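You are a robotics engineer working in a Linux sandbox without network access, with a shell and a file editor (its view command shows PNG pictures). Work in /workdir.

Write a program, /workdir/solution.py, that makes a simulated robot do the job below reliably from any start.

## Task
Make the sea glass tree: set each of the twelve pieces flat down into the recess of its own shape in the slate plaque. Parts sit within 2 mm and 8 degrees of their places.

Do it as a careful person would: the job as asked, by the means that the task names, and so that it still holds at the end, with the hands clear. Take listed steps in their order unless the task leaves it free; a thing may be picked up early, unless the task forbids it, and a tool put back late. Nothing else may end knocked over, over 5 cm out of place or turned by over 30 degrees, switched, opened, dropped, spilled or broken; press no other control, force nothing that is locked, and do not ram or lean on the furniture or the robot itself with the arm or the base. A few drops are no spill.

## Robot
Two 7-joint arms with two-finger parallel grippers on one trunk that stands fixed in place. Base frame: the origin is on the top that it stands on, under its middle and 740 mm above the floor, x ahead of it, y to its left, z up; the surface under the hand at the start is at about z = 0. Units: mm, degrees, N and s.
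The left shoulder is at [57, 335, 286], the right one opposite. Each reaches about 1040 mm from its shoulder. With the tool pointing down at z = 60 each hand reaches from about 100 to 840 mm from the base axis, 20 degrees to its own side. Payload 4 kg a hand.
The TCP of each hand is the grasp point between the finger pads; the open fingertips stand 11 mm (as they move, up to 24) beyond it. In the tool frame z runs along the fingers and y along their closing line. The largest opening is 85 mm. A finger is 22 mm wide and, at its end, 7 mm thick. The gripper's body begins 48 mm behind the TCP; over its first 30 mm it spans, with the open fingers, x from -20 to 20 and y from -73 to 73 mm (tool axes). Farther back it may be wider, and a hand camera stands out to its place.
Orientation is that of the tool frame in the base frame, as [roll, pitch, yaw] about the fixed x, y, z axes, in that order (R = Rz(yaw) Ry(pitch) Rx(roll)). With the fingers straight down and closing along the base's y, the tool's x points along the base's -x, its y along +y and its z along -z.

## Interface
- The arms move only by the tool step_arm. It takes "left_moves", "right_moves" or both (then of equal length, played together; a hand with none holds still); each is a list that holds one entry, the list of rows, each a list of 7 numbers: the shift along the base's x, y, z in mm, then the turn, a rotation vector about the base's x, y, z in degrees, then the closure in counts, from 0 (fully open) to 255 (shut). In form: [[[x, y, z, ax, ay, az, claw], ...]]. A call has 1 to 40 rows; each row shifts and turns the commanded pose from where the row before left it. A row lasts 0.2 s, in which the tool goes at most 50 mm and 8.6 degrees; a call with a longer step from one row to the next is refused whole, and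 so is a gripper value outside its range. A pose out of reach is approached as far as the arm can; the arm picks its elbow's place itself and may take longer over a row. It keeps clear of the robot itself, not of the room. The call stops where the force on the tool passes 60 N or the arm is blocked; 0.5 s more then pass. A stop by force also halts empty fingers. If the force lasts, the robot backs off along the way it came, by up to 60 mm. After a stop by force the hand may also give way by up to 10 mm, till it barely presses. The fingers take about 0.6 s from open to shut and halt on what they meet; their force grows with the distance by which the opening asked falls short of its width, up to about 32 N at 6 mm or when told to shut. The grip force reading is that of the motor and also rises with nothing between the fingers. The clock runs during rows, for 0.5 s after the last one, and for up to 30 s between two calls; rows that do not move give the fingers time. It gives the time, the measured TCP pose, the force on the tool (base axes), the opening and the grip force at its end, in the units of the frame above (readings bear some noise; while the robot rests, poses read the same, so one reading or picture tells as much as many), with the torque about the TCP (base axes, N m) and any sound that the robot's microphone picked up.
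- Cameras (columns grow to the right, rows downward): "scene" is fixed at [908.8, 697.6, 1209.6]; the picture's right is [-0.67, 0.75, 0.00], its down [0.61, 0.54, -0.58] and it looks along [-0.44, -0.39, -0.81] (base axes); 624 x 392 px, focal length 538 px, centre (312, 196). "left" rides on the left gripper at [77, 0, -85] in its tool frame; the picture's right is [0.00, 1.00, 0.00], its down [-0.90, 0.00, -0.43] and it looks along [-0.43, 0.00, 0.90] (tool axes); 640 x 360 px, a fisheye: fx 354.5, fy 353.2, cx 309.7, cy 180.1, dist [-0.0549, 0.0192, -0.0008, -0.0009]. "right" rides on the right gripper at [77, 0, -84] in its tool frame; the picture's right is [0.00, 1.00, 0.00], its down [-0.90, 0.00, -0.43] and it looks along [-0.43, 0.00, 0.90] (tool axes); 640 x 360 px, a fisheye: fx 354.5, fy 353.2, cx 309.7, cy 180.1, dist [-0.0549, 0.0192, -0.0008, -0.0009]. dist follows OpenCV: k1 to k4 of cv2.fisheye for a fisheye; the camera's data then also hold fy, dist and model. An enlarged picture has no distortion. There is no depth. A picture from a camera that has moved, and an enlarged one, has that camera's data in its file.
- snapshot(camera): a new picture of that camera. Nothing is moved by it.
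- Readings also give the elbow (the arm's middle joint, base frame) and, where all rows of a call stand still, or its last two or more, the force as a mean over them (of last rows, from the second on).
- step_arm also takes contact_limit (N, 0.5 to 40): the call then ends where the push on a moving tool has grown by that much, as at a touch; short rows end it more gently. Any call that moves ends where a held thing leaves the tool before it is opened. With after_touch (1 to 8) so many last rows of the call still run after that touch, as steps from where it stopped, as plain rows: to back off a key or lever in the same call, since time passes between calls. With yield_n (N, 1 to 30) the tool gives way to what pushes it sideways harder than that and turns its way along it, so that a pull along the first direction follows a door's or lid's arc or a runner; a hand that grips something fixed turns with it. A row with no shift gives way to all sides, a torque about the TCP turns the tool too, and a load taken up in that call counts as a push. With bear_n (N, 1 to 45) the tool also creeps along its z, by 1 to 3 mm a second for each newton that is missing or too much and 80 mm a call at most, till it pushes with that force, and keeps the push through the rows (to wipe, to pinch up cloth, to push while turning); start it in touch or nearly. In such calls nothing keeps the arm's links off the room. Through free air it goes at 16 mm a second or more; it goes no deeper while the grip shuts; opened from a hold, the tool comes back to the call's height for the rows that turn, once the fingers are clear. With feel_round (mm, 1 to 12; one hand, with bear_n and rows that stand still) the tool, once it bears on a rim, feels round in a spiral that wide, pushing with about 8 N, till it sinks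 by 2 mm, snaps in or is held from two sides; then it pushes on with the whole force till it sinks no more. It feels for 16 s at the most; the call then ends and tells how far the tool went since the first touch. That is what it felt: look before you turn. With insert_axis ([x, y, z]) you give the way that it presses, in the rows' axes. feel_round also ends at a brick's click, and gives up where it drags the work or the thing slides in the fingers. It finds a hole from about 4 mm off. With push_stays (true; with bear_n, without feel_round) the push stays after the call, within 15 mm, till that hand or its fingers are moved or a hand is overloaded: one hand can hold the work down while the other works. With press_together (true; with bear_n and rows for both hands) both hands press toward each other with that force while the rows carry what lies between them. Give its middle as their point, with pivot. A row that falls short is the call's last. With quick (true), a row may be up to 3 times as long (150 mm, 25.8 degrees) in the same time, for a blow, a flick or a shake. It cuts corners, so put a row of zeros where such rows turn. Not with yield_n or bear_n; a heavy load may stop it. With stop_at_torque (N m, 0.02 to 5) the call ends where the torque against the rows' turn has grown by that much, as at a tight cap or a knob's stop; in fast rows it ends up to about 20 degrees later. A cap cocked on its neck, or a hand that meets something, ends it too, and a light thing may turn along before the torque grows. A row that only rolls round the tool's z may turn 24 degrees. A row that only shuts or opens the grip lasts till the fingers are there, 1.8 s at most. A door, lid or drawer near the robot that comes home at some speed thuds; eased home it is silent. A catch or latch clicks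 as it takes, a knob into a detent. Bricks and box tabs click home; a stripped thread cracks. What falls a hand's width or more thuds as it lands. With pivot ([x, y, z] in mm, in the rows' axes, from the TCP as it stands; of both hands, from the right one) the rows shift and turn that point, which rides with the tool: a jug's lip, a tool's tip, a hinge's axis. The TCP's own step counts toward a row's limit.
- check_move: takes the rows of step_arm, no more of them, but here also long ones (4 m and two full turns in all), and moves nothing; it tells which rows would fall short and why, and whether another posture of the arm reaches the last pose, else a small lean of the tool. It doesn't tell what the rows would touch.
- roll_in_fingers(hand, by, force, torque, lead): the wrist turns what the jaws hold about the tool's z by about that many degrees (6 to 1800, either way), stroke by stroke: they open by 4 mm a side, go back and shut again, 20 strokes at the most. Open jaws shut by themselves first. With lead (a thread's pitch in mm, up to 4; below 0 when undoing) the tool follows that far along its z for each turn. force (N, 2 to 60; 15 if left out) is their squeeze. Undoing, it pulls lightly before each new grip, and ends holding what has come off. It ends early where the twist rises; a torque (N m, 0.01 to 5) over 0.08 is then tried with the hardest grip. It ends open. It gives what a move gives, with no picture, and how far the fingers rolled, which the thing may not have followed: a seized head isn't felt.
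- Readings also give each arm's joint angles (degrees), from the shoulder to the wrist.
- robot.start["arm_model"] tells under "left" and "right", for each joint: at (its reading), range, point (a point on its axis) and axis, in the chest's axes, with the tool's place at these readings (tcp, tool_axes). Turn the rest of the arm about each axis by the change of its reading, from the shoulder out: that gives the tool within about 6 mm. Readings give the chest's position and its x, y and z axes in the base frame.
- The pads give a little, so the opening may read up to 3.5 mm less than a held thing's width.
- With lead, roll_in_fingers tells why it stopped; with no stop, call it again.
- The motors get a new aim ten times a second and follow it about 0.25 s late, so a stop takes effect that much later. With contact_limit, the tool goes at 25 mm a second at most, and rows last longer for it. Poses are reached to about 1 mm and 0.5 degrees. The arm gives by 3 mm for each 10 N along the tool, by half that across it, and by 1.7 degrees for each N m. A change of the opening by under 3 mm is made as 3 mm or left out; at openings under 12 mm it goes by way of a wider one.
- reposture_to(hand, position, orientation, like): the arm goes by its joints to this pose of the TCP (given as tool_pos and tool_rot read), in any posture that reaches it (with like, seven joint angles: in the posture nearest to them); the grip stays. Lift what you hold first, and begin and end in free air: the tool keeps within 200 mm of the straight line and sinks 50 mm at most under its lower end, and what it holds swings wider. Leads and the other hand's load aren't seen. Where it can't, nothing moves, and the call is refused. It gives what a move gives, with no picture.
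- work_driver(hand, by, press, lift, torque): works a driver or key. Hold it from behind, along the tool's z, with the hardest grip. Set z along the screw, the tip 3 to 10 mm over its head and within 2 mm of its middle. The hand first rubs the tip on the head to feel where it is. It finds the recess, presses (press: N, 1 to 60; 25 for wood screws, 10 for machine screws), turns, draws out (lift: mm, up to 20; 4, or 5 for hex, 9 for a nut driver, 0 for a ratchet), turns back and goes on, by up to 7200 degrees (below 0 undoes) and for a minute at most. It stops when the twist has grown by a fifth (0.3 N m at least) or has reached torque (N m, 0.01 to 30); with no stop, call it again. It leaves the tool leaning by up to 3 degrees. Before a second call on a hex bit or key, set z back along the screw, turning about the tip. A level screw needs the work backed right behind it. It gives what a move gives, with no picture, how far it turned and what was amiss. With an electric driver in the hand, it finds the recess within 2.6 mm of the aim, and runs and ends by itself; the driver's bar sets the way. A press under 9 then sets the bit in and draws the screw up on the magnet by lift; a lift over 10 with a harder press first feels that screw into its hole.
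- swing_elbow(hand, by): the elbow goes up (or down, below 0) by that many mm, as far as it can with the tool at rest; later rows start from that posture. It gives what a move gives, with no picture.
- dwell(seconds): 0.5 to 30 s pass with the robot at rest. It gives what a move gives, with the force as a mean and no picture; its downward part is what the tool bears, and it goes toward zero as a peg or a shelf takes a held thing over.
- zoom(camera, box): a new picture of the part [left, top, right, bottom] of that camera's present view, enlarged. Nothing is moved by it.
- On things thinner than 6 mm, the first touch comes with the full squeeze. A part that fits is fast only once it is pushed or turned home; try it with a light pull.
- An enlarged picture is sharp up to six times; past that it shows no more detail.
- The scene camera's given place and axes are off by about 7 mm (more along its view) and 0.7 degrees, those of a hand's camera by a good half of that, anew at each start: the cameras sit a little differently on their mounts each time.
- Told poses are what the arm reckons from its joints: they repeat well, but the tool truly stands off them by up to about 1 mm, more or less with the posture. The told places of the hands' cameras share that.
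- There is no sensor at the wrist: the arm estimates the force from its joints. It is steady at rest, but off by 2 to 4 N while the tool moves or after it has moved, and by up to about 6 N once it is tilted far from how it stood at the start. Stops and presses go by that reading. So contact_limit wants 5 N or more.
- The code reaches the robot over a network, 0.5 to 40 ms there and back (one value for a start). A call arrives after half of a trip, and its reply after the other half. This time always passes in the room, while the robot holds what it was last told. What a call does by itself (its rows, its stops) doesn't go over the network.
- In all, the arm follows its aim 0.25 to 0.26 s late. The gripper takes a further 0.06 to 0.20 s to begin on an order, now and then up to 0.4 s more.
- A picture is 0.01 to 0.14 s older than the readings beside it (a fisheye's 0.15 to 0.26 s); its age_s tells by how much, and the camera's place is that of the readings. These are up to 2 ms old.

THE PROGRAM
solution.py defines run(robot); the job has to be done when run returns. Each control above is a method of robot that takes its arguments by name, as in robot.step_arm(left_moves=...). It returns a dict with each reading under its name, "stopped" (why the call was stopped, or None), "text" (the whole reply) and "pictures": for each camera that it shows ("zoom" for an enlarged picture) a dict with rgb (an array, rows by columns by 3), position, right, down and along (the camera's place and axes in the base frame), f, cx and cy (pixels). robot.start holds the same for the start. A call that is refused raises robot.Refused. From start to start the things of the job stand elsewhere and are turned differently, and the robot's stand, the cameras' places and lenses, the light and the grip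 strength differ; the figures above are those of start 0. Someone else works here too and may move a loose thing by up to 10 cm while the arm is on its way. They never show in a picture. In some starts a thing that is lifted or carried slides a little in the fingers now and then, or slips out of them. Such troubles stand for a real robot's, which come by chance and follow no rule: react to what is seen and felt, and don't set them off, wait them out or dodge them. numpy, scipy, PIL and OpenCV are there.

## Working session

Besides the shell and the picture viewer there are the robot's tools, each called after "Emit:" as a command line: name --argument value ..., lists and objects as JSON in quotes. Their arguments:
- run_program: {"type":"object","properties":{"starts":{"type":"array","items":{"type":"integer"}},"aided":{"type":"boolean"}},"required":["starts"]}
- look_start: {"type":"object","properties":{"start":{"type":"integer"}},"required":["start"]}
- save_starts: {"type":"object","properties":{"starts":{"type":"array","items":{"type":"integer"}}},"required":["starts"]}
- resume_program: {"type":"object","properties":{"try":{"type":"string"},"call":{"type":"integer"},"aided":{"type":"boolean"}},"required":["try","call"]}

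Start 0 reads:
t: 0.0
left_tool_pos: [420.6, 647.8, 304.2]
left_tool_rot: [-180.0, 0.0, 180.0]
left_contact_force: [0.0, 0.0, 0.0]
left_wrist_torque: [0.0, 0.0, 0.0]
left_gripper_width: 85.1
left_grasp_force: 0.0
left_joint angles: [-29.6, 24.3, 18.7, 76.8, -7.7, 80.1, -131.8]
left_elbow: [209.1, 421.0, 668.9]
right_tool_pos: [371.3, 63.9, 282.5]
right_tool_rot: [179.9, 0.0, -180.0]
right_contact_force: [0.0, 0.0, 0.0]
right_wrist_torque: [0.0, 0.0, 0.0]
right_gripper_width: 85.1
right_grasp_force: 0.0
right_joint angles: [52.1, 27.5, 1.0, 74.9, -0.5, 77.6, 128.8]
right_elbow: [183.8, -180.1, 659.1]
chest position: [-0.0, 0.0, 285.8]
chest axes: [[1.0, 0.0, 0.0], [0.0, 1.0, 0.0], [0.0, 0.0, 1.0]]
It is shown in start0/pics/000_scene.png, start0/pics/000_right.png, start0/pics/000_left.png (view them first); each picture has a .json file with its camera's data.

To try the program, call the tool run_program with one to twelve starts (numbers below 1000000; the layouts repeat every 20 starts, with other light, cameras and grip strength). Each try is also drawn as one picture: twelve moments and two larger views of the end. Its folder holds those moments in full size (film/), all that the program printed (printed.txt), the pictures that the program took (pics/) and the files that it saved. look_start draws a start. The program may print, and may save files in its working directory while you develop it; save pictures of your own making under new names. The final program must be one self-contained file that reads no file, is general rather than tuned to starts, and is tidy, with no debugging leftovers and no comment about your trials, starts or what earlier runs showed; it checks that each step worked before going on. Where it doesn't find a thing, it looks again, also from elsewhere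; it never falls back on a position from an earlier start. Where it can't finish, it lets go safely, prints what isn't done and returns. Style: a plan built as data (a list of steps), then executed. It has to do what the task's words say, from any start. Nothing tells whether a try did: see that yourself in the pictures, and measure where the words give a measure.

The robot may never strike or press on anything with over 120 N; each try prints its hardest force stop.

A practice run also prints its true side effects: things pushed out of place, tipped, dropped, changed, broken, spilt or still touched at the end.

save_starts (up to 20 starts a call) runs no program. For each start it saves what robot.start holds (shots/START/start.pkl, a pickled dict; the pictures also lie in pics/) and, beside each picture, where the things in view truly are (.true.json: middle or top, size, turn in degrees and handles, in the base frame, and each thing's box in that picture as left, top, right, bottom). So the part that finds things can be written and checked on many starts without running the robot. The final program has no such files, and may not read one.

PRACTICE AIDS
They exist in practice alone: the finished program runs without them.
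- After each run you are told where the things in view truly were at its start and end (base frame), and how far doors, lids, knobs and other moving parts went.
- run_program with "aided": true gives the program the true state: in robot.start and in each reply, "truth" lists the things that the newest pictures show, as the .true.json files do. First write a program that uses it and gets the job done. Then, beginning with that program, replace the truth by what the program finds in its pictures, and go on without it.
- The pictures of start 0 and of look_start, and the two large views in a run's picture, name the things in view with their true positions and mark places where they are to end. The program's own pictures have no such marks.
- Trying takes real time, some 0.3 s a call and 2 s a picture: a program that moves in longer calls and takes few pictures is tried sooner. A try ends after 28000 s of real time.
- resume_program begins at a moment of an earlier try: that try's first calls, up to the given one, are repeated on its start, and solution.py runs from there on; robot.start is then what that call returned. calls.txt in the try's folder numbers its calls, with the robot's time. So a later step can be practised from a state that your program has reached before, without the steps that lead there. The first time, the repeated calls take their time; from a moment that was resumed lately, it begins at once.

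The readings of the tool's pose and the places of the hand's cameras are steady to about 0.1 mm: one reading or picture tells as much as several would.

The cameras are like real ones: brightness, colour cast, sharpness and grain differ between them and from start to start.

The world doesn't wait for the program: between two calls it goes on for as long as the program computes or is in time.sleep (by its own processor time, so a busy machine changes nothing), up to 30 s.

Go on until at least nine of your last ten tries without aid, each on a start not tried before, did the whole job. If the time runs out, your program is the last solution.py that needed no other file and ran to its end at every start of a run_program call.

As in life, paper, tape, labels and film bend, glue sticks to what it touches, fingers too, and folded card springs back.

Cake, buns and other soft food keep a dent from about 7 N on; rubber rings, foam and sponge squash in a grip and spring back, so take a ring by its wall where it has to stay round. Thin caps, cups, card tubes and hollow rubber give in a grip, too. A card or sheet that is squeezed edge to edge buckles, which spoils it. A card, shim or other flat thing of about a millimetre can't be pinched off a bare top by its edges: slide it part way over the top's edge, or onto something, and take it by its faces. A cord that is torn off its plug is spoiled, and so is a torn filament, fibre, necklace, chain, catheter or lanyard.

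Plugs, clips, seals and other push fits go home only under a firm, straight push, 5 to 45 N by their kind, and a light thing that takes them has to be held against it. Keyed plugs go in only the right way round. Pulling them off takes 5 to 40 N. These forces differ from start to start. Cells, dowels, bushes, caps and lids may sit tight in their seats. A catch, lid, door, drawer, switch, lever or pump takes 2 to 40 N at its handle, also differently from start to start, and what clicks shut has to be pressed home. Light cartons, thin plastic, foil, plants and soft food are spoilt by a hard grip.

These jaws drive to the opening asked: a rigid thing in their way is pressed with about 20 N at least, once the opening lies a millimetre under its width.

```bash
cd /workdir; ls -laR . | head -50; cat start0/pics/*.json; nproc; python3 -c "import cv2, scipy, numpy; print(cv2.__version__, scipy.__version__, numpy.__version__)"
```

```text
.:
total 16
drwxr-xr-x  4 agent agent 4096 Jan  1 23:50 .
drwxr-xr-x 22 root  root  4096 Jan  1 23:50 ..
drwxr-xr-x  2 agent agent 4096 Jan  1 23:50 pics
drwxr-xr-x  3 agent agent 4096 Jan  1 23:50 start0

./pics:
total 8
drwxr-xr-x 2 agent agent 4096 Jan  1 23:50 .
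drwxr-xr-x 4 agent agent 4096 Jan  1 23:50 ..

./start0:
total 12
drwxr-xr-x 3 agent agent 4096 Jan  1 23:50 .
drwxr-xr-x 4 agent agent 4096 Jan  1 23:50 ..
drwxr-xr-x 2 agent agent 4096 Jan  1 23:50 pics

./start0/pics:
total 992
drwxr-xr-x 2 agent agent   4096 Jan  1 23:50 .
drwxr-xr-x 3 agent agent   4096 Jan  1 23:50 ..
-rw-r--r-- 1 agent agent    272 Jan  1  1970 000_left.json
-rw-r--r-- 1 agent agent 321074 Jan  1  1970 000_left.png
-rw-r--r-- 1 agent agent    269 Jan  1  1970 000_right.json
-rw-r--r-- 1 agent agent 285739 Jan  1  1970 000_right.png
-rw-r--r-- 1 agent agent    195 Jan  1  1970 000_scene.json
-rw-r--r-- 1 agent agent 381292 Jan  1  1970 000_scene.png
{"position": [344.1, 646.8, 388.3], "right": [0.0012, 1.0, -0.0012], "down": [0.9032, -0.0005, 0.4292], "along": [0.4292, -0.0015, -0.9032], "f": 354.5, "cx": 309.7, "cy": 180.1, "fy": 353.2, "dist": [-0.0549, 0.0192, -0.0008, -0.0009], "model": "fisheye", "age_s": 0.187}{"position": [292.5, 63.1, 366.9], "right": [0.0011, 1.0, 0.0014], "down": [0.9028, -0.0016, 0.4302], "along": [0.4302, 0.0008, -0.9028], "f": 354.5, "cx": 309.7, "cy": 180.1, "fy": 353.2, "dist": [-0.0549, 0.0192, -0.0008, -0.0009], "model": "fisheye", "age_s": 0.237}{"position": [908.8, 697.6, 1209.6], "right": [-0.6651, 0.7468, 0.0], "down": [0.6062, 0.5399, -0.584], "along": [-0.4362, -0.3884, -0.8117], "f": 538.5, "cx": 312.0, "cy": 196.0, "age_s": 0.091}2
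4.12.0 1.16.1 2.3.5
```

View /workdir/start0/pics/000_scene.png

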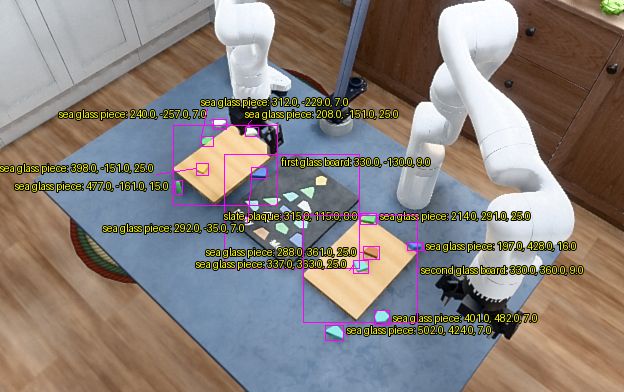

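View /workdir/start0/pics/000_right.png

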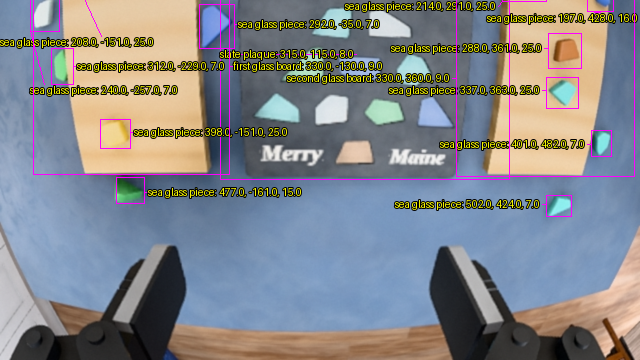

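View /workdir/start0/pics/000_left.png

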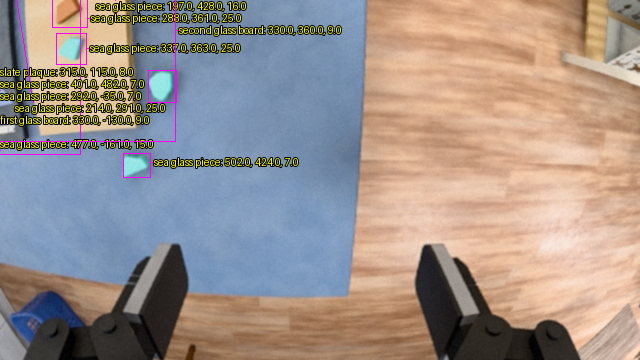

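Emit:
save_starts --starts '[0,1,2,3,4,5,6,7]'

```text
shots/0: start.pkl, pics/000_scene.true.json, pics/000_right.true.json, pics/000_left.true.json
shots/1: start.pkl, pics/000_scene.true.json, pics/000_right.true.json, pics/000_left.true.json
shots/2: start.pkl, pics/000_scene.true.json, pics/000_right.true.json, pics/000_left.true.json
shots/3: start.pkl, pics/000_scene.true.json, pics/000_right.true.json, pics/000_left.true.json
shots/4: start.pkl, pics/000_scene.true.json, pics/000_right.true.json, pics/000_left.true.json
shots/5: start.pkl, pics/000_scene.true.json, pics/000_right.true.json, pics/000_left.true.json
shots/6: start.pkl, pics/000_scene.true.json, pics/000_right.true.json, pics/000_left.true.json
shots/7: start.pkl, pics/000_scene.true.json, pics/000_right.true.json, pics/000_left.true.json
```

Emit:
look_start --start 1

```text
t: 0.0
left_tool_pos: [429.8, 163.7, 257.7]
left_tool_rot: [180.0, 0.0, 180.0]
left_contact_force: [0.0, 0.0, 0.0]
left_wrist_torque: [0.0, 0.0, 0.0]
left_gripper_width: 85.2
left_grasp_force: 0.1
left_joint angles: [-5.3, 20.6, -40.1, 96.0, 14.1, 68.5, 141.8]
left_elbow: [203.0, 350.0, 680.9]
right_tool_pos: [438.2, -138.9, 258.6]
right_tool_rot: [-180.0, 0.0, -180.0]
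right_contact_force: [0.0, 0.0, 0.0]
right_wrist_torque: [0.0, 0.0, 0.0]
right_gripper_width: 85.2
right_grasp_force: 0.0
right_joint angles: [0.7, 22.4, -36.7, 92.6, 14.1, 69.6, 139.7]
right_elbow: [216.9, -335.1, 676.1]
chest position: [-0.1, -0.0, 285.7]
chest axes: [[1.0, 0.0, 0.0], [0.0, 1.0, 0.0], [0.0, 0.0, 1.0]]
pictures: runs/002_start1/pics/000_scene.png, runs/002_start1/pics/000_right.png, runs/002_start1/pics/000_left.png
```

```bash
cd /workdir; cat shots/0/pics/000_scene.true.json; echo; python3 -c "
import pickle
d=pickle.load(open('shots/0/start.pkl','rb'))
for k,v in d.items():
    if k=='pictures':
        for c,p in v.items(): print(c,{a:(b if a!='rgb' else b.shape) for a,b in p.items()})
    else: print(k,':',v)
"
```

```text
{"time_s": 0.0, "things": [{"name": "slate plaque", "centre": [315.0, 115.0, 8.0], "size": [236.0, 284.0, 16.0], "yaw": 90.0, "tilt": 0, "foot_top_z": [0.0, 16.0], "box": [224, 154, 359, 268]}, {"name": "sea glass piece", "centre": [398.0, -151.0, 25.0], "size": [33.0, 35.0, 13.0], "yaw": 152.0, "tilt": 0, "foot_top_z": [18.0, 31.0], "box": [196, 163, 208, 175]}, {"name": "sea glass piece", "centre": [477.0, -161.0, 15.0], "size": [41.0, 32.0, 13.0], "yaw": 60.0, "tilt": 90, "foot_top_z": [-1.0, 32.0], "box": [175, 180, 182, 194]}, {"name": "sea glass piece", "centre": [337.0, 363.0, 25.0], "size": [34.0, 29.0, 13.0], "yaw": 68.0, "tilt": 0, "foot_top_z": [18.0, 31.0], "box": [353, 260, 368, 273]}, {"name": "sea glass piece", "centre": [208.0, -151.0, 25.0], "size": [41.0, 25.0, 13.0], "yaw": 147.0, "tilt": 0, "foot_top_z": [18.0, 31.0], "box": [245, 127, 258, 136]}, {"name": "sea glass piece", "centre": [214.0, 291.0, 25.0], "size": [37.0, 32.0, 13.0], "yaw": 116.0, "tilt": 0, "foot_top_z": [18.0, 31.0], "box": [360, 213, 376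, 224]}, {"name": "sea glass piece", "centre": [197.0, 428.0, 16.0], "size": [40.0, 21.0, 13.0], "yaw": -16.0, "tilt": 39, "foot_top_z": [-3.0, 34.0], "box": [407, 242, 422, 250]}, {"name": "sea glass piece", "centre": [401.0, 482.0, 7.0], "size": [34.0, 30.0, 13.0], "yaw": 138.0, "tilt": 0, "foot_top_z": [0.0, 13.0], "box": [374, 310, 389, 324]}, {"name": "sea glass piece", "centre": [502.0, 424.0, 7.0], "size": [43.0, 28.0, 13.0], "yaw": 118.0, "tilt": 0, "foot_top_z": [0.0, 13.0], "box": [325, 325, 343, 340]}, {"name": "sea glass piece", "centre": [240.0, -257.0, 7.0], "size": [30.0, 29.0, 13.0], "yaw": 1.0, "tilt": 180, "foot_top_z": [0.0, 13.0], "box": [213, 119, 226, 129]}, {"name": "sea glass piece", "centre": [312.0, -229.0, 7.0], "size": [39.0, 25.0, 13.0], "yaw": -175.0, "tilt": 0, "foot_top_z": [0.0, 13.0], "box": [201, 136, 213, 146]}, {"name": "sea glass piece", "centre": [292.0, -35.0, 7.0], "size": [39.0, 30.0, 13.0], "yaw": -50.0, "tilt": 180, "foot_top_z": [0.0, 13.0], "box": [251, 167, 266, 178]}, {"name": "sea glass piece", "centre": [288.0, 361.0, 25.0], "size": [38.0, 25.0, 13.0], "yaw": 106.0, "tilt": 0, "foot_top_z": [18.0, 31.0], "box": [363, 246, 379, 259]}, {"name": "first glass board", "centre": [330.0, -130.0, 9.0], "size": [170.0, 240.0, 18.0], "yaw": 90.0, "tilt": 0, "foot_top_z": [0.0, 18.0], "box": [173, 125, 277, 205]}, {"name": "second glass board", "centre": [330.0, 360.0, 9.0], "size": [170.0, 240.0, 18.0], "yaw": 90.0, "tilt": 0, "foot_top_z": [0.0, 18.0], "box": [303, 215, 417, 322]}]}
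stopped : None
text : t: 0.0
left_tool_pos: [420.6, 647.8, 304.2]
left_tool_rot: [-180.0, 0.0, 180.0]
left_contact_force: [0.0, 0.0, 0.0]
left_wrist_torque: [0.0, 0.0, 0.0]
left_gripper_width: 85.1
left_grasp_force: 0.0
left_joint angles: [-29.6, 24.3, 18.7, 76.8, -7.7, 80.1, -131.8]
left_elbow: [209.1, 421.0, 668.9]
right_tool_pos: [371.3, 63.9, 282.5]
right_tool_rot: [179.9, 0.0, -180.0]
right_contact_force: [0.0, 0.0, 0.0]
right_wrist_torque: [0.0, 0.0, 0.0]
right_gripper_width: 85.1
right_grasp_force: 0.0
right_joint angles: [52.1, 27.5, 1.0, 74.9, -0.5, 77.6, 128.8]
right_elbow: [183.8, -180.1, 659.1]
chest position: [-0.0, 0.0, 285.8]
chest axes: [[1.0, 0.0, 0.0], [0.0, 1.0, 0.0], [0.0, 0.0, 1.0]]
t : 0.0
left_tool_pos : [420.6, 647.8, 304.2]
left_tool_rot : [-180.0, 0.0, 180.0]
left_contact_force : [0.0, 0.0, 0.0]
left_wrist_torque : [0.0, 0.0, 0.0]
left_gripper_width : 85.1
left_grasp_force : 0.0
left_joint angles : [-29.6, 24.3, 18.7, 76.8, -7.7, 80.1, -131.8]
left_elbow : [209.1, 421.0, 668.9]
right_tool_pos : [371.3, 63.9, 282.5]
right_tool_rot : [179.9, 0.0, -180.0]
right_contact_force : [0.0, 0.0, 0.0]
right_wrist_torque : [0.0, 0.0, 0.0]
right_gripper_width : 85.1
right_grasp_force : 0.0
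right_joint angles : [52.1, 27.5, 1.0, 74.9, -0.5, 77.6, 128.8]
right_elbow : [183.8, -180.1, 659.1]
chest position : [-0.0, 0.0, 285.8]
chest axes : [[1.0, 0.0, 0.0], [0.0, 1.0, 0.0], [0.0, 0.0, 1.0]]
scene {'position': array([ 908.8,  697.6, 1209.6]), 'right': array([-0.6651,  0.7468,  0.    ]), 'down': array([ 0.6062,  0.5399, -0.584 ]), 'along': array([-0.4362, -0.3884, -0.8117]), 'f': 538.5, 'cx': 312.0, 'cy': 196.0, 'age_s': 0.091, 'rgb': (392, 624, 3)}
right {'position': array([292.5,  63.1, 366.9]), 'right': array([0.0011, 1.    , 0.0014]), 'down': array([ 0.9028, -0.0016,  0.4302]), 'along': array([ 4.302e-01,  8.000e-04, -9.028e-01]), 'f': 354.5, 'cx': 309.7, 'cy': 180.1, 'fy': 353.2, 'dist': array([-0.0549,  0.0192, -0.0008, -0.0009]), 'model': 'fisheye', 'age_s': 0.237, 'rgb': (360, 640, 3)}
left {'position': array([344.1, 646.8, 388.3]), 'right': array([ 0.0012,  1.    , -0.0012]), 'down': array([ 9.032e-01, -5.000e-04,  4.292e-01]), 'along': array([ 0.4292, -0.0015, -0.9032]), 'f': 354.5, 'cx': 309.7, 'cy': 180.1, 'fy': 353.2, 'dist': array([-0.0549,  0.0192, -0.0008, -0.0009]), 'model': 'fisheye', 'age_s': 0.187, 'rgb': (360, 640, 3)}
arm_model : {'left': {'at': [-29.64, 24.28, 18.69, 76.84, -7.66, 80.12, -131.85], 'range': [[-175.0, 175.0], [-126.0, 126.0], [-175.0, 175.0], [2.0, 145.0], [-175.0, 175.0], [-117.0, 117.0], [-175.0, 175.0]], 'point': [[60.0, 330.0, -128.3], [57.3, 334.7, 0.0], [129.4, 383.0, 191.8], [209.2, 421.5, 382.7], [350.9, 570.0, 346.1], [420.7, 647.6, 327.9], [420.7, 647.5, 160.4]], 'axis': [[0.0, 0.0, -1.0], [-0.4946, 0.8691, 0.0], [0.3574, 0.2034, 0.9116], [-0.7224, 0.6788, 0.1318], [0.6578, 0.7334, -0.1718], [-0.7444, 0.6677, 0.0005], [-0.0005, 0.0001, -1.0]], 'slides': [False, False, False, False, False, False, False], 'tcp': [420.6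, 647.5, 18.4], 'tool_axes': [[-1.0, 0.0008, 0.0005], [0.0008, 1.0, 0.0001], [-0.0005, 0.0001, -1.0]]}, 'right': {'at': [52.08, 27.46, 0.96, 74.86, -0.52, 77.57, 128.83], 'range': [[-175.0, 175.0], [-126.0, 126.0], [-175.0, 175.0], [2.0, 145.0], [-175.0, 175.0], [-117.0, 117.0], [-175.0, 175.0]], 'point': [[60.0, -330.0, -128.3], [64.2, -333.3, 0.0], [128.9, -260.7, 186.7], [183.5, -180.2, 373.4], [306.3, -17.6, 328.9], [371.2, 63.0, 306.3], [371.1, 63.5, 138.8]], 'axis': [[0.0, 0.0, 1.0], [-0.7889, 0.6146, 0.0], [-0.2833, -0.3637, -0.8874], [-0.7796, 0.6262, -0.0077], [-0.6131, -0.7607, 0.2131], [-0.7785, 0.6277, 0.0011], [-0.0005, -0.0024, 1.0]], 'slides': [False, False, False, False, False, False, False], 'tcp': [371.2, 63.9, -3.2], 'tool_axes': [[-1.0, 0.0009, -0.0005], [0.0008, 1.0, 0.0024], [0.0005, 0.0024, -1.0]]}}
```

View /workdir/runs/002_start1/pics/000_scene.png

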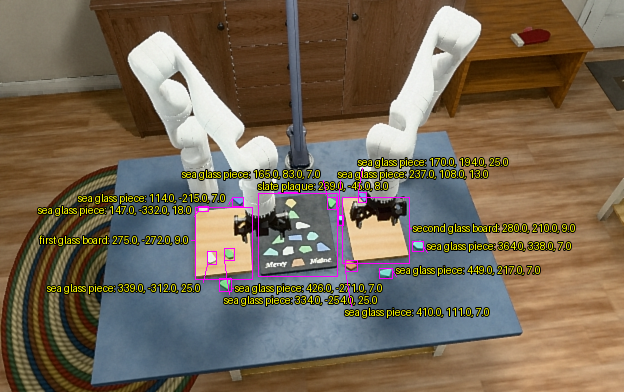

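```bash
cd /workdir; cat > tr.py <<'E'
import json,sys,pickle
for s in sys.argv[1:]:
    th={}
    for c in ['scene','left','right']:
        for t in json.load(open(f'shots/{s}/pics/000_{c}.true.json'))['things']:
            th[(t['name'],tuple(t['centre']))]=t
    d=pickle.load(open(f'shots/{s}/start.pkl','rb'))
    print('== start',s,d['left_tool_pos'],d['right_tool_pos'],d['pictures']['scene']['position'],d['pictures']['scene']['rgb'].shape,d['pictures']['left']['rgb'].shape,d['pictures']['left'].get('model'),d['pictures']['left']['f'], d['chest position'])
    for t in th.values():
        print('  ',t['name'][:12],t['centre'],t['size'],t['yaw'],t['tilt'],t['foot_top_z'],[k for k in t if k not in('name','centre','size','yaw','tilt','foot_top_z','box')])
E
python3 tr.py 0 1 2 3 4 5 6 7
```

```text
== start 0 [420.6, 647.8, 304.2] [371.3, 63.9, 282.5] [ 908.8  697.6 1209.6] (392, 624, 3) (360, 640, 3) fisheye 354.5 [-0.0, 0.0, 285.8]
   slate plaque [315.0, 115.0, 8.0] [236.0, 284.0, 16.0] 90.0 0 [0.0, 16.0] []
   sea glass pi [398.0, -151.0, 25.0] [33.0, 35.0, 13.0] 152.0 0 [18.0, 31.0] []
   sea glass pi [477.0, -161.0, 15.0] [41.0, 32.0, 13.0] 60.0 90 [-1.0, 32.0] []
   sea glass pi [337.0, 363.0, 25.0] [34.0, 29.0, 13.0] 68.0 0 [18.0, 31.0] []
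   sea glass pi [208.0, -151.0, 25.0] [41.0, 25.0, 13.0] 147.0 0 [18.0, 31.0] []
   sea glass pi [214.0, 291.0, 25.0] [37.0, 32.0, 13.0] 116.0 0 [18.0, 31.0] []
   sea glass pi [197.0, 428.0, 16.0] [40.0, 21.0, 13.0] -16.0 39 [-3.0, 34.0] []
   sea glass pi [401.0, 482.0, 7.0] [34.0, 30.0, 13.0] 138.0 0 [0.0, 13.0] []
   sea glass pi [502.0, 424.0, 7.0] [43.0, 28.0, 13.0] 118.0 0 [0.0, 13.0] []
   sea glass pi [240.0, -257.0, 7.0] [30.0, 29.0, 13.0] 1.0 180 [0.0, 13.0] []
   sea glass pi [312.0, -229.0, 7.0] [39.0, 25.0, 13.0] -175.0 0 [0.0, 13.0] []
   sea glass pi [292.0, -35.0, 7.0] [39.0, 30.0, 13.0] -50.0 180 [0.0, 13.0] []
   sea glass pi [288.0, 361.0, 25.0] [38.0, 25.0, 13.0] 106.0 0 [18.0, 31.0] []
   first glass  [330.0, -130.0, 9.0] [170.0, 240.0, 18.0] 90.0 0 [0.0, 18.0] []
   second glass [330.0, 360.0, 9.0] [170.0, 240.0, 18.0] 90.0 0 [0.0, 18.0] []
== start 1 [429.8, 163.7, 257.7] [438.2, -138.9, 258.6] [1215.6 -112.6 1447.5] (392, 624, 3) (360, 640, 3) fisheye 354.5 [-0.1, -0.0, 285.7]
   slate plaque [269.0, -45.0, 8.0] [236.0, 284.0, 16.0] 90.0 0 [0.0, 16.0] []
   sea glass pi [208.0, -210.0, 25.0] [33.0, 35.0, 13.0] 120.0 0 [18.0, 31.0] []
   sea glass pi [426.0, -271.0, 7.0] [41.0, 32.0, 13.0] 170.0 0 [0.0, 13.0] []
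   sea glass pi [237.0, 108.0, 13.0] [34.0, 29.0, 13.0] 1.0 90 [-3.0, 29.0] []
   sea glass pi [339.0, -312.0, 25.0] [41.0, 25.0, 13.0] -155.0 0 [18.0, 31.0] []
   sea glass pi [165.0, 83.0, 7.0] [37.0, 32.0, 13.0] 49.0 180 [0.0, 13.0] []
   sea glass pi [170.0, 194.0, 25.0] [40.0, 21.0, 13.0] 30.0 0 [18.0, 31.0] []
   sea glass pi [364.0, 338.0, 7.0] [34.0, 30.0, 13.0] 36.0 0 [0.0, 13.0] []
   sea glass pi [449.0, 217.0, 7.0] [43.0, 28.0, 13.0] -73.0 0 [0.0, 13.0] []
   sea glass pi [147.0, -332.0, 18.0] [30.0, 29.0, 13.0] -64.0 52 [-2.0, 39.0] []
   sea glass pi [334.0, -254.0, 25.0] [39.0, 25.0, 13.0] -139.0 0 [18.0, 31.0] []
   sea glass pi [114.0, -215.0, 7.0] [39.0, 30.0, 13.0] -140.0 180 [0.0, 13.0] []
   sea glass pi [410.0, 111.0, 7.0] [38.0, 25.0, 13.0] -135.0 0 [0.0, 13.0] []
   second glass [280.0, 210.0, 9.0] [170.0, 240.0, 18.0] 90.0 0 [0.0, 18.0] []
   first glass  [275.0, -272.0, 9.0] [170.0, 240.0, 18.0] 90.0 0 [0.0, 18.0] []
== start 2 [380.5, 479.2, 336.2] [374.8, 24.2, 255.4] [987.9 133.1 678.4] (392, 624, 3) (360, 640, 3) fisheye 354.5 [0.1, 0.1, 285.7]
   slate plaque [253.0, 52.0, 8.0] [236.0, 284.0, 16.0] -87.0 0 [0.0, 16.0] []
   sea glass pi [318.0, -196.0, 25.0] [33.0, 35.0, 13.0] -9.0 0 [18.0, 31.0] []
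   sea glass pi [435.0, -205.0, 25.0] [41.0, 32.0, 13.0] 140.0 0 [18.0, 31.0] []
   sea glass pi [323.0, 287.0, 25.0] [34.0, 29.0, 13.0] 162.0 0 [18.0, 31.0] []
   sea glass pi [284.0, -279.0, 22.0] [41.0, 25.0, 13.0] 69.0 105 [-2.0, 45.0] []
   sea glass pi [258.0, 309.0, 25.0] [37.0, 32.0, 13.0] -65.0 0 [18.0, 31.0] []
   sea glass pi [344.0, 234.0, 17.0] [40.0, 21.0, 13.0] -81.0 43 [-1.0, 36.0] []
   sea glass pi [405.0, 417.0, 25.0] [34.0, 30.0, 13.0] -54.0 0 [18.0, 31.0] []
   sea glass pi [498.0, 316.0, 7.0] [43.0, 28.0, 13.0] 99.0 0 [0.0, 13.0] []
   sea glass pi [327.0, -137.0, 25.0] [30.0, 29.0, 13.0] -162.0 0 [18.0, 31.0] []
   sea glass pi [374.0, -75.0, 11.0] [39.0, 25.0, 13.0] 20.0 90 [-3.0, 26.0] []
   sea glass pi [241.0, -175.0, 25.0] [39.0, 30.0, 13.0] -169.0 0 [18.0, 31.0] []
   sea glass pi [323.0, 373.0, 25.0] [38.0, 25.0, 13.0] -35.0 0 [18.0, 31.0] []
   first glass  [330.0, -180.0, 9.0] [170.0, 240.0, 18.0] 90.0 0 [0.0, 18.0] []
   second glass [315.0, 326.0, 9.0] [170.0, 240.0, 18.0] 101.0 0 [0.0, 18.0] []
== start 3 [441.4, 512.2, 331.8] [376.0, 12.2, 330.3] [853.1 290.7 836.3] (392, 624, 3) (360, 640, 3) fisheye 354.5 [0.0, -0.0, 285.8]
   slate plaque [265.0, 65.0, 8.0] [236.0, 284.0, 16.0] 90.0 0 [0.0, 16.0] []
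   sea glass pi [166.0, -84.0, 14.0] [33.0, 35.0, 13.0] 169.0 64 [-10.0, 39.0] []
   sea glass pi [421.0, -169.0, 7.0] [41.0, 32.0, 13.0] -80.0 0 [0.0, 13.0] []
   sea glass pi [264.0, 235.0, 25.0] [34.0, 29.0, 13.0] 93.0 0 [18.0, 31.0] []
   sea glass pi [197.0, -284.0, 7.0] [41.0, 25.0, 13.0] 180.0 90 [-14.0, 28.0] []
   sea glass pi [200.0, 226.0, 25.0] [37.0, 32.0, 13.0] -28.0 0 [18.0, 31.0] []
   sea glass pi [209.0, 403.0, 8.0] [40.0, 21.0, 13.0] -164.0 90 [-5.0, 21.0] []
   sea glass pi [318.0, 421.0, 7.0] [34.0, 30.0, 13.0] -168.0 180 [0.0, 13.0] []
   sea glass pi [357.0, 341.0, 25.0] [43.0, 28.0, 13.0] 121.0 0 [18.0, 31.0] []
   sea glass pi [276.0, -210.0, 25.0] [30.0, 29.0, 13.0] 147.0 0 [18.0, 31.0] []
   sea glass pi [316.0, -76.0, 7.0] [39.0, 25.0, 13.0] -15.0 0 [0.0, 13.0] []
   sea glass pi [223.0, -173.0, 25.0] [39.0, 30.0, 13.0] 80.0 0 [18.0, 31.0] []
   sea glass pi [150.0, 351.0, 25.0] [38.0, 25.0, 13.0] 41.0 0 [18.0, 31.0] []
   first glass  [280.0, -180.0, 9.0] [170.0, 240.0, 18.0] 90.0 0 [0.0, 18.0] []
   second glass [252.0, 301.0, 9.0] [170.0, 240.0, 18.0] 95.0 0 [0.0, 18.0] []
== start 4 [467.4, 590.1, 263.7] [375.3, -25.2, 340.8] [814.5   9.4 963.5] (392, 624, 3) (360, 640, 3) fisheye 354.5 [0.1, 0.1, 286.0]
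   slate plaque [265.0, 15.0, 8.0] [236.0, 284.0, 16.0] 90.0 0 [0.0, 16.0] []
   sea glass pi [286.0, -134.0, 7.0] [33.0, 35.0, 13.0] 117.0 180 [0.0, 13.0] []
   sea glass pi [383.0, -366.0, 15.0] [41.0, 32.0, 13.0] -2.0 90 [-1.0, 32.0] []
   sea glass pi [379.0, 217.0, 11.0] [34.0, 29.0, 13.0] 158.0 54 [-11.0, 33.0] []
   sea glass pi [258.0, -305.0, 25.0] [41.0, 25.0, 13.0] -94.0 0 [18.0, 31.0] []
   sea glass pi [259.0, 262.0, 25.0] [37.0, 32.0, 13.0] -13.0 0 [18.0, 31.0] []
   sea glass pi [225.0, 332.0, 25.0] [40.0, 21.0, 13.0] 7.0 0 [18.0, 31.0] []
   sea glass pi [369.0, 347.0, 25.0] [34.0, 30.0, 13.0] -156.0 0 [18.0, 31.0] []
   sea glass pi [366.0, 423.0, 7.0] [43.0, 28.0, 13.0] -88.0 0 [0.0, 13.0] []
   sea glass pi [179.0, -272.0, 25.0] [30.0, 29.0, 13.0] -114.0 0 [18.0, 31.0] []
   sea glass pi [257.0, -252.0, 25.0] [39.0, 25.0, 13.0] -97.0 0 [18.0, 31.0] []
   sea glass pi [189.0, -173.0, 25.0] [39.0, 30.0, 13.0] -65.0 0 [18.0, 31.0] []
   sea glass pi [149.0, 322.0, 25.0] [38.0, 25.0, 13.0] 63.0 0 [18.0, 31.0] []
   first glass  [284.0, -247.0, 9.0] [170.0, 240.0, 18.0] 84.0 0 [0.0, 18.0] []
   second glass [261.0, 302.0, 9.0] [170.0, 240.0, 18.0] 98.0 0 [0.0, 18.0] []
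== start 5 [448.2, 100.1, 240.6] [490.1, -304.6, 270.6] [1122.9 -453.2  958.1] (392, 624, 3) (360, 640, 3) fisheye 354.5 [-0.1, -0.2, 285.6]
   slate plaque [309.0, -104.0, 8.0] [236.0, 284.0, 16.0] 88.0 0 [0.0, 16.0] []
   sea glass pi [389.0, -372.0, 25.0] [33.0, 35.0, 13.0] -116.0 0 [18.0, 31.0] []
   sea glass pi [484.0, -389.0, 7.0] [41.0, 32.0, 13.0] 84.0 180 [0.0, 13.0] []
   sea glass pi [191.0, 102.0, 7.0] [34.0, 29.0, 13.0] 62.0 0 [0.0, 13.0] []
   sea glass pi [331.0, -371.0, 25.0] [41.0, 25.0, 13.0] 83.0 0 [18.0, 31.0] []
   sea glass pi [178.0, 154.0, 7.0] [37.0, 32.0, 13.0] 133.0 180 [0.0, 13.0] []
   sea glass pi [278.0, 157.0, 25.0] [40.0, 21.0, 13.0] -41.0 0 [18.0, 31.0] []
   sea glass pi [427.0, 267.0, 7.0] [34.0, 30.0, 13.0] -88.0 0 [0.0, 13.0] []
   sea glass pi [427.0, 156.0, 25.0] [43.0, 28.0, 13.0] 142.0 0 [18.0, 31.0] []
   sea glass pi [267.0, -383.0, 25.0] [30.0, 29.0, 13.0] -40.0 0 [18.0, 31.0] []
   sea glass pi [371.0, -287.0, 25.0] [39.0, 25.0, 13.0] -105.0 0 [18.0, 31.0] []
   sea glass pi [274.0, -273.0, 25.0] [39.0, 30.0, 13.0] 113.0 0 [18.0, 31.0] []
   sea glass pi [288.0, 36.0, 7.0] [38.0, 25.0, 13.0] -48.0 0 [0.0, 13.0] []
   second glass [330.0, 160.0, 9.0] [170.0, 240.0, 18.0] 90.0 0 [0.0, 18.0] []
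   first glass  [333.0, -333.0, 9.0] [170.0, 240.0, 18.0] 87.0 0 [0.0, 18.0] []
== start 6 [433.7, 327.6, 254.2] [453.4, -79.3, 346.0] [-46.6 415.2 888.3] (392, 624, 3) (360, 640, 3) fisheye 354.5 [-0.1, -0.0, 285.8]
   slate plaque [317.0, -18.0, 8.0] [236.0, 284.0, 16.0] 87.0 0 [0.0, 16.0] []
   sea glass pi [455.0, -248.0, 17.0] [33.0, 35.0, 13.0] -90.0 52 [-2.0, 35.0] []
   sea glass pi [477.0, -307.0, 7.0] [41.0, 32.0, 13.0] -172.0 0 [0.0, 13.0] []
   sea glass pi [337.0, 188.0, 25.0] [34.0, 29.0, 13.0] 147.0 0 [18.0, 31.0] []
   sea glass pi [193.0, -174.0, 9.0] [41.0, 25.0, 13.0] 97.0 48 [-11.0, 29.0] []
   sea glass pi [211.0, 259.0, 18.0] [37.0, 32.0, 13.0] 175.0 56 [-2.0, 37.0] []
   sea glass pi [330.0, 286.0, 25.0] [40.0, 21.0, 13.0] -98.0 0 [18.0, 31.0] []
   sea glass pi [415.0, 264.0, 25.0] [34.0, 30.0, 13.0] 160.0 0 [18.0, 31.0] []
   sea glass pi [434.0, 335.0, 7.0] [43.0, 28.0, 13.0] 126.0 0 [0.0, 13.0] []
   sea glass pi [324.0, -332.0, 25.0] [30.0, 29.0, 13.0] -115.0 0 [18.0, 31.0] []
   sea glass pi [265.0, -369.0, 18.0] [39.0, 25.0, 13.0] 80.0 51 [-2.0, 38.0] []
   sea glass pi [255.0, -209.0, 25.0] [39.0, 30.0, 13.0] -77.0 0 [18.0, 31.0] []
   sea glass pi [231.0, 332.0, 7.0] [38.0, 25.0, 13.0] -2.0 0 [0.0, 13.0] []
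   second glass [338.0, 227.0, 9.0] [170.0, 240.0, 18.0] 87.0 0 [0.0, 18.0] []
   first glass  [326.0, -274.0, 9.0] [170.0, 240.0, 18.0] 92.0 0 [0.0, 18.0] []
== start 7 [424.5, 177.1, 308.1] [514.8, -175.1, 240.7] [ 533.8 -718.7  665.3] (392, 624, 3) (360, 640, 3) fisheye 354.5 [-0.1, -0.2, 285.8]
   slate plaque [253.0, -38.0, 8.0] [236.0, 284.0, 16.0] -79.0 0 [0.0, 16.0] []
   sea glass pi [390.0, -258.0, 25.0] [33.0, 35.0, 13.0] 140.0 0 [18.0, 31.0] []
   sea glass pi [400.0, -379.0, 25.0] [41.0, 32.0, 13.0] 2.0 0 [18.0, 31.0] []
   sea glass pi [199.0, 188.0, 25.0] [34.0, 29.0, 13.0] 74.0 0 [18.0, 31.0] []
   sea glass pi [278.0, -396.0, 25.0] [41.0, 25.0, 13.0] 112.0 0 [18.0, 31.0] []
   sea glass pi [189.0, 81.0, 7.0] [37.0, 32.0, 13.0] 37.0 180 [0.0, 13.0] []
   sea glass pi [298.0, 236.0, 25.0] [40.0, 21.0, 13.0] 124.0 0 [18.0, 31.0] []
   sea glass pi [436.0, 198.0, 7.0] [34.0, 30.0, 13.0] -64.0 0 [0.0, 13.0] []
   sea glass pi [355.0, 170.0, 25.0] [43.0, 28.0, 13.0] 70.0 0 [18.0, 31.0] []
   sea glass pi [224.0, -379.0, 25.0] [30.0, 29.0, 13.0] -168.0 0 [18.0, 31.0] []
   sea glass pi [293.0, -200.0, 7.0] [39.0, 25.0, 13.0] 179.0 180 [0.0, 13.0] []
   sea glass pi [212.0, -318.0, 25.0] [39.0, 30.0, 13.0] -78.0 0 [18.0, 31.0] []
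   sea glass pi [289.0, 155.0, 25.0] [38.0, 25.0, 13.0] -31.0 0 [18.0, 31.0] []
   second glass [280.0, 210.0, 9.0] [170.0, 240.0, 18.0] 90.0 0 [0.0, 18.0] []
   first glass  [289.0, -319.0, 9.0] [170.0, 240.0, 18.0] 95.0 0 [0.0, 18.0] []
```

```bash
cd /workdir; ls shots/0/pics; python3 -c "
from PIL import Image
W=Image.new('RGB',(1920,1600))
for i in range(4):
    for j,c in enumerate(['scene','left','right']):
        im=Image.open(f'shots/{i}/pics/000_{c}.png'); W.paste(im,(640*j,400*i))
W.save('pics/m0.png')
W=Image.new('RGB',(1920,1600))
for i in range(4):
    for j,c in enumerate(['scene','left','right']):
        im=Image.open(f'shots/{i+4}/pics/000_{c}.png'); W.paste(im,(640*j,400*i))
W.save('pics/m1.png')
"
```

```text
000_left.json
000_left.png
000_left.true.json
000_right.json
000_right.png
000_right.true.json
000_scene.json
000_scene.png
000_scene.true.json
```

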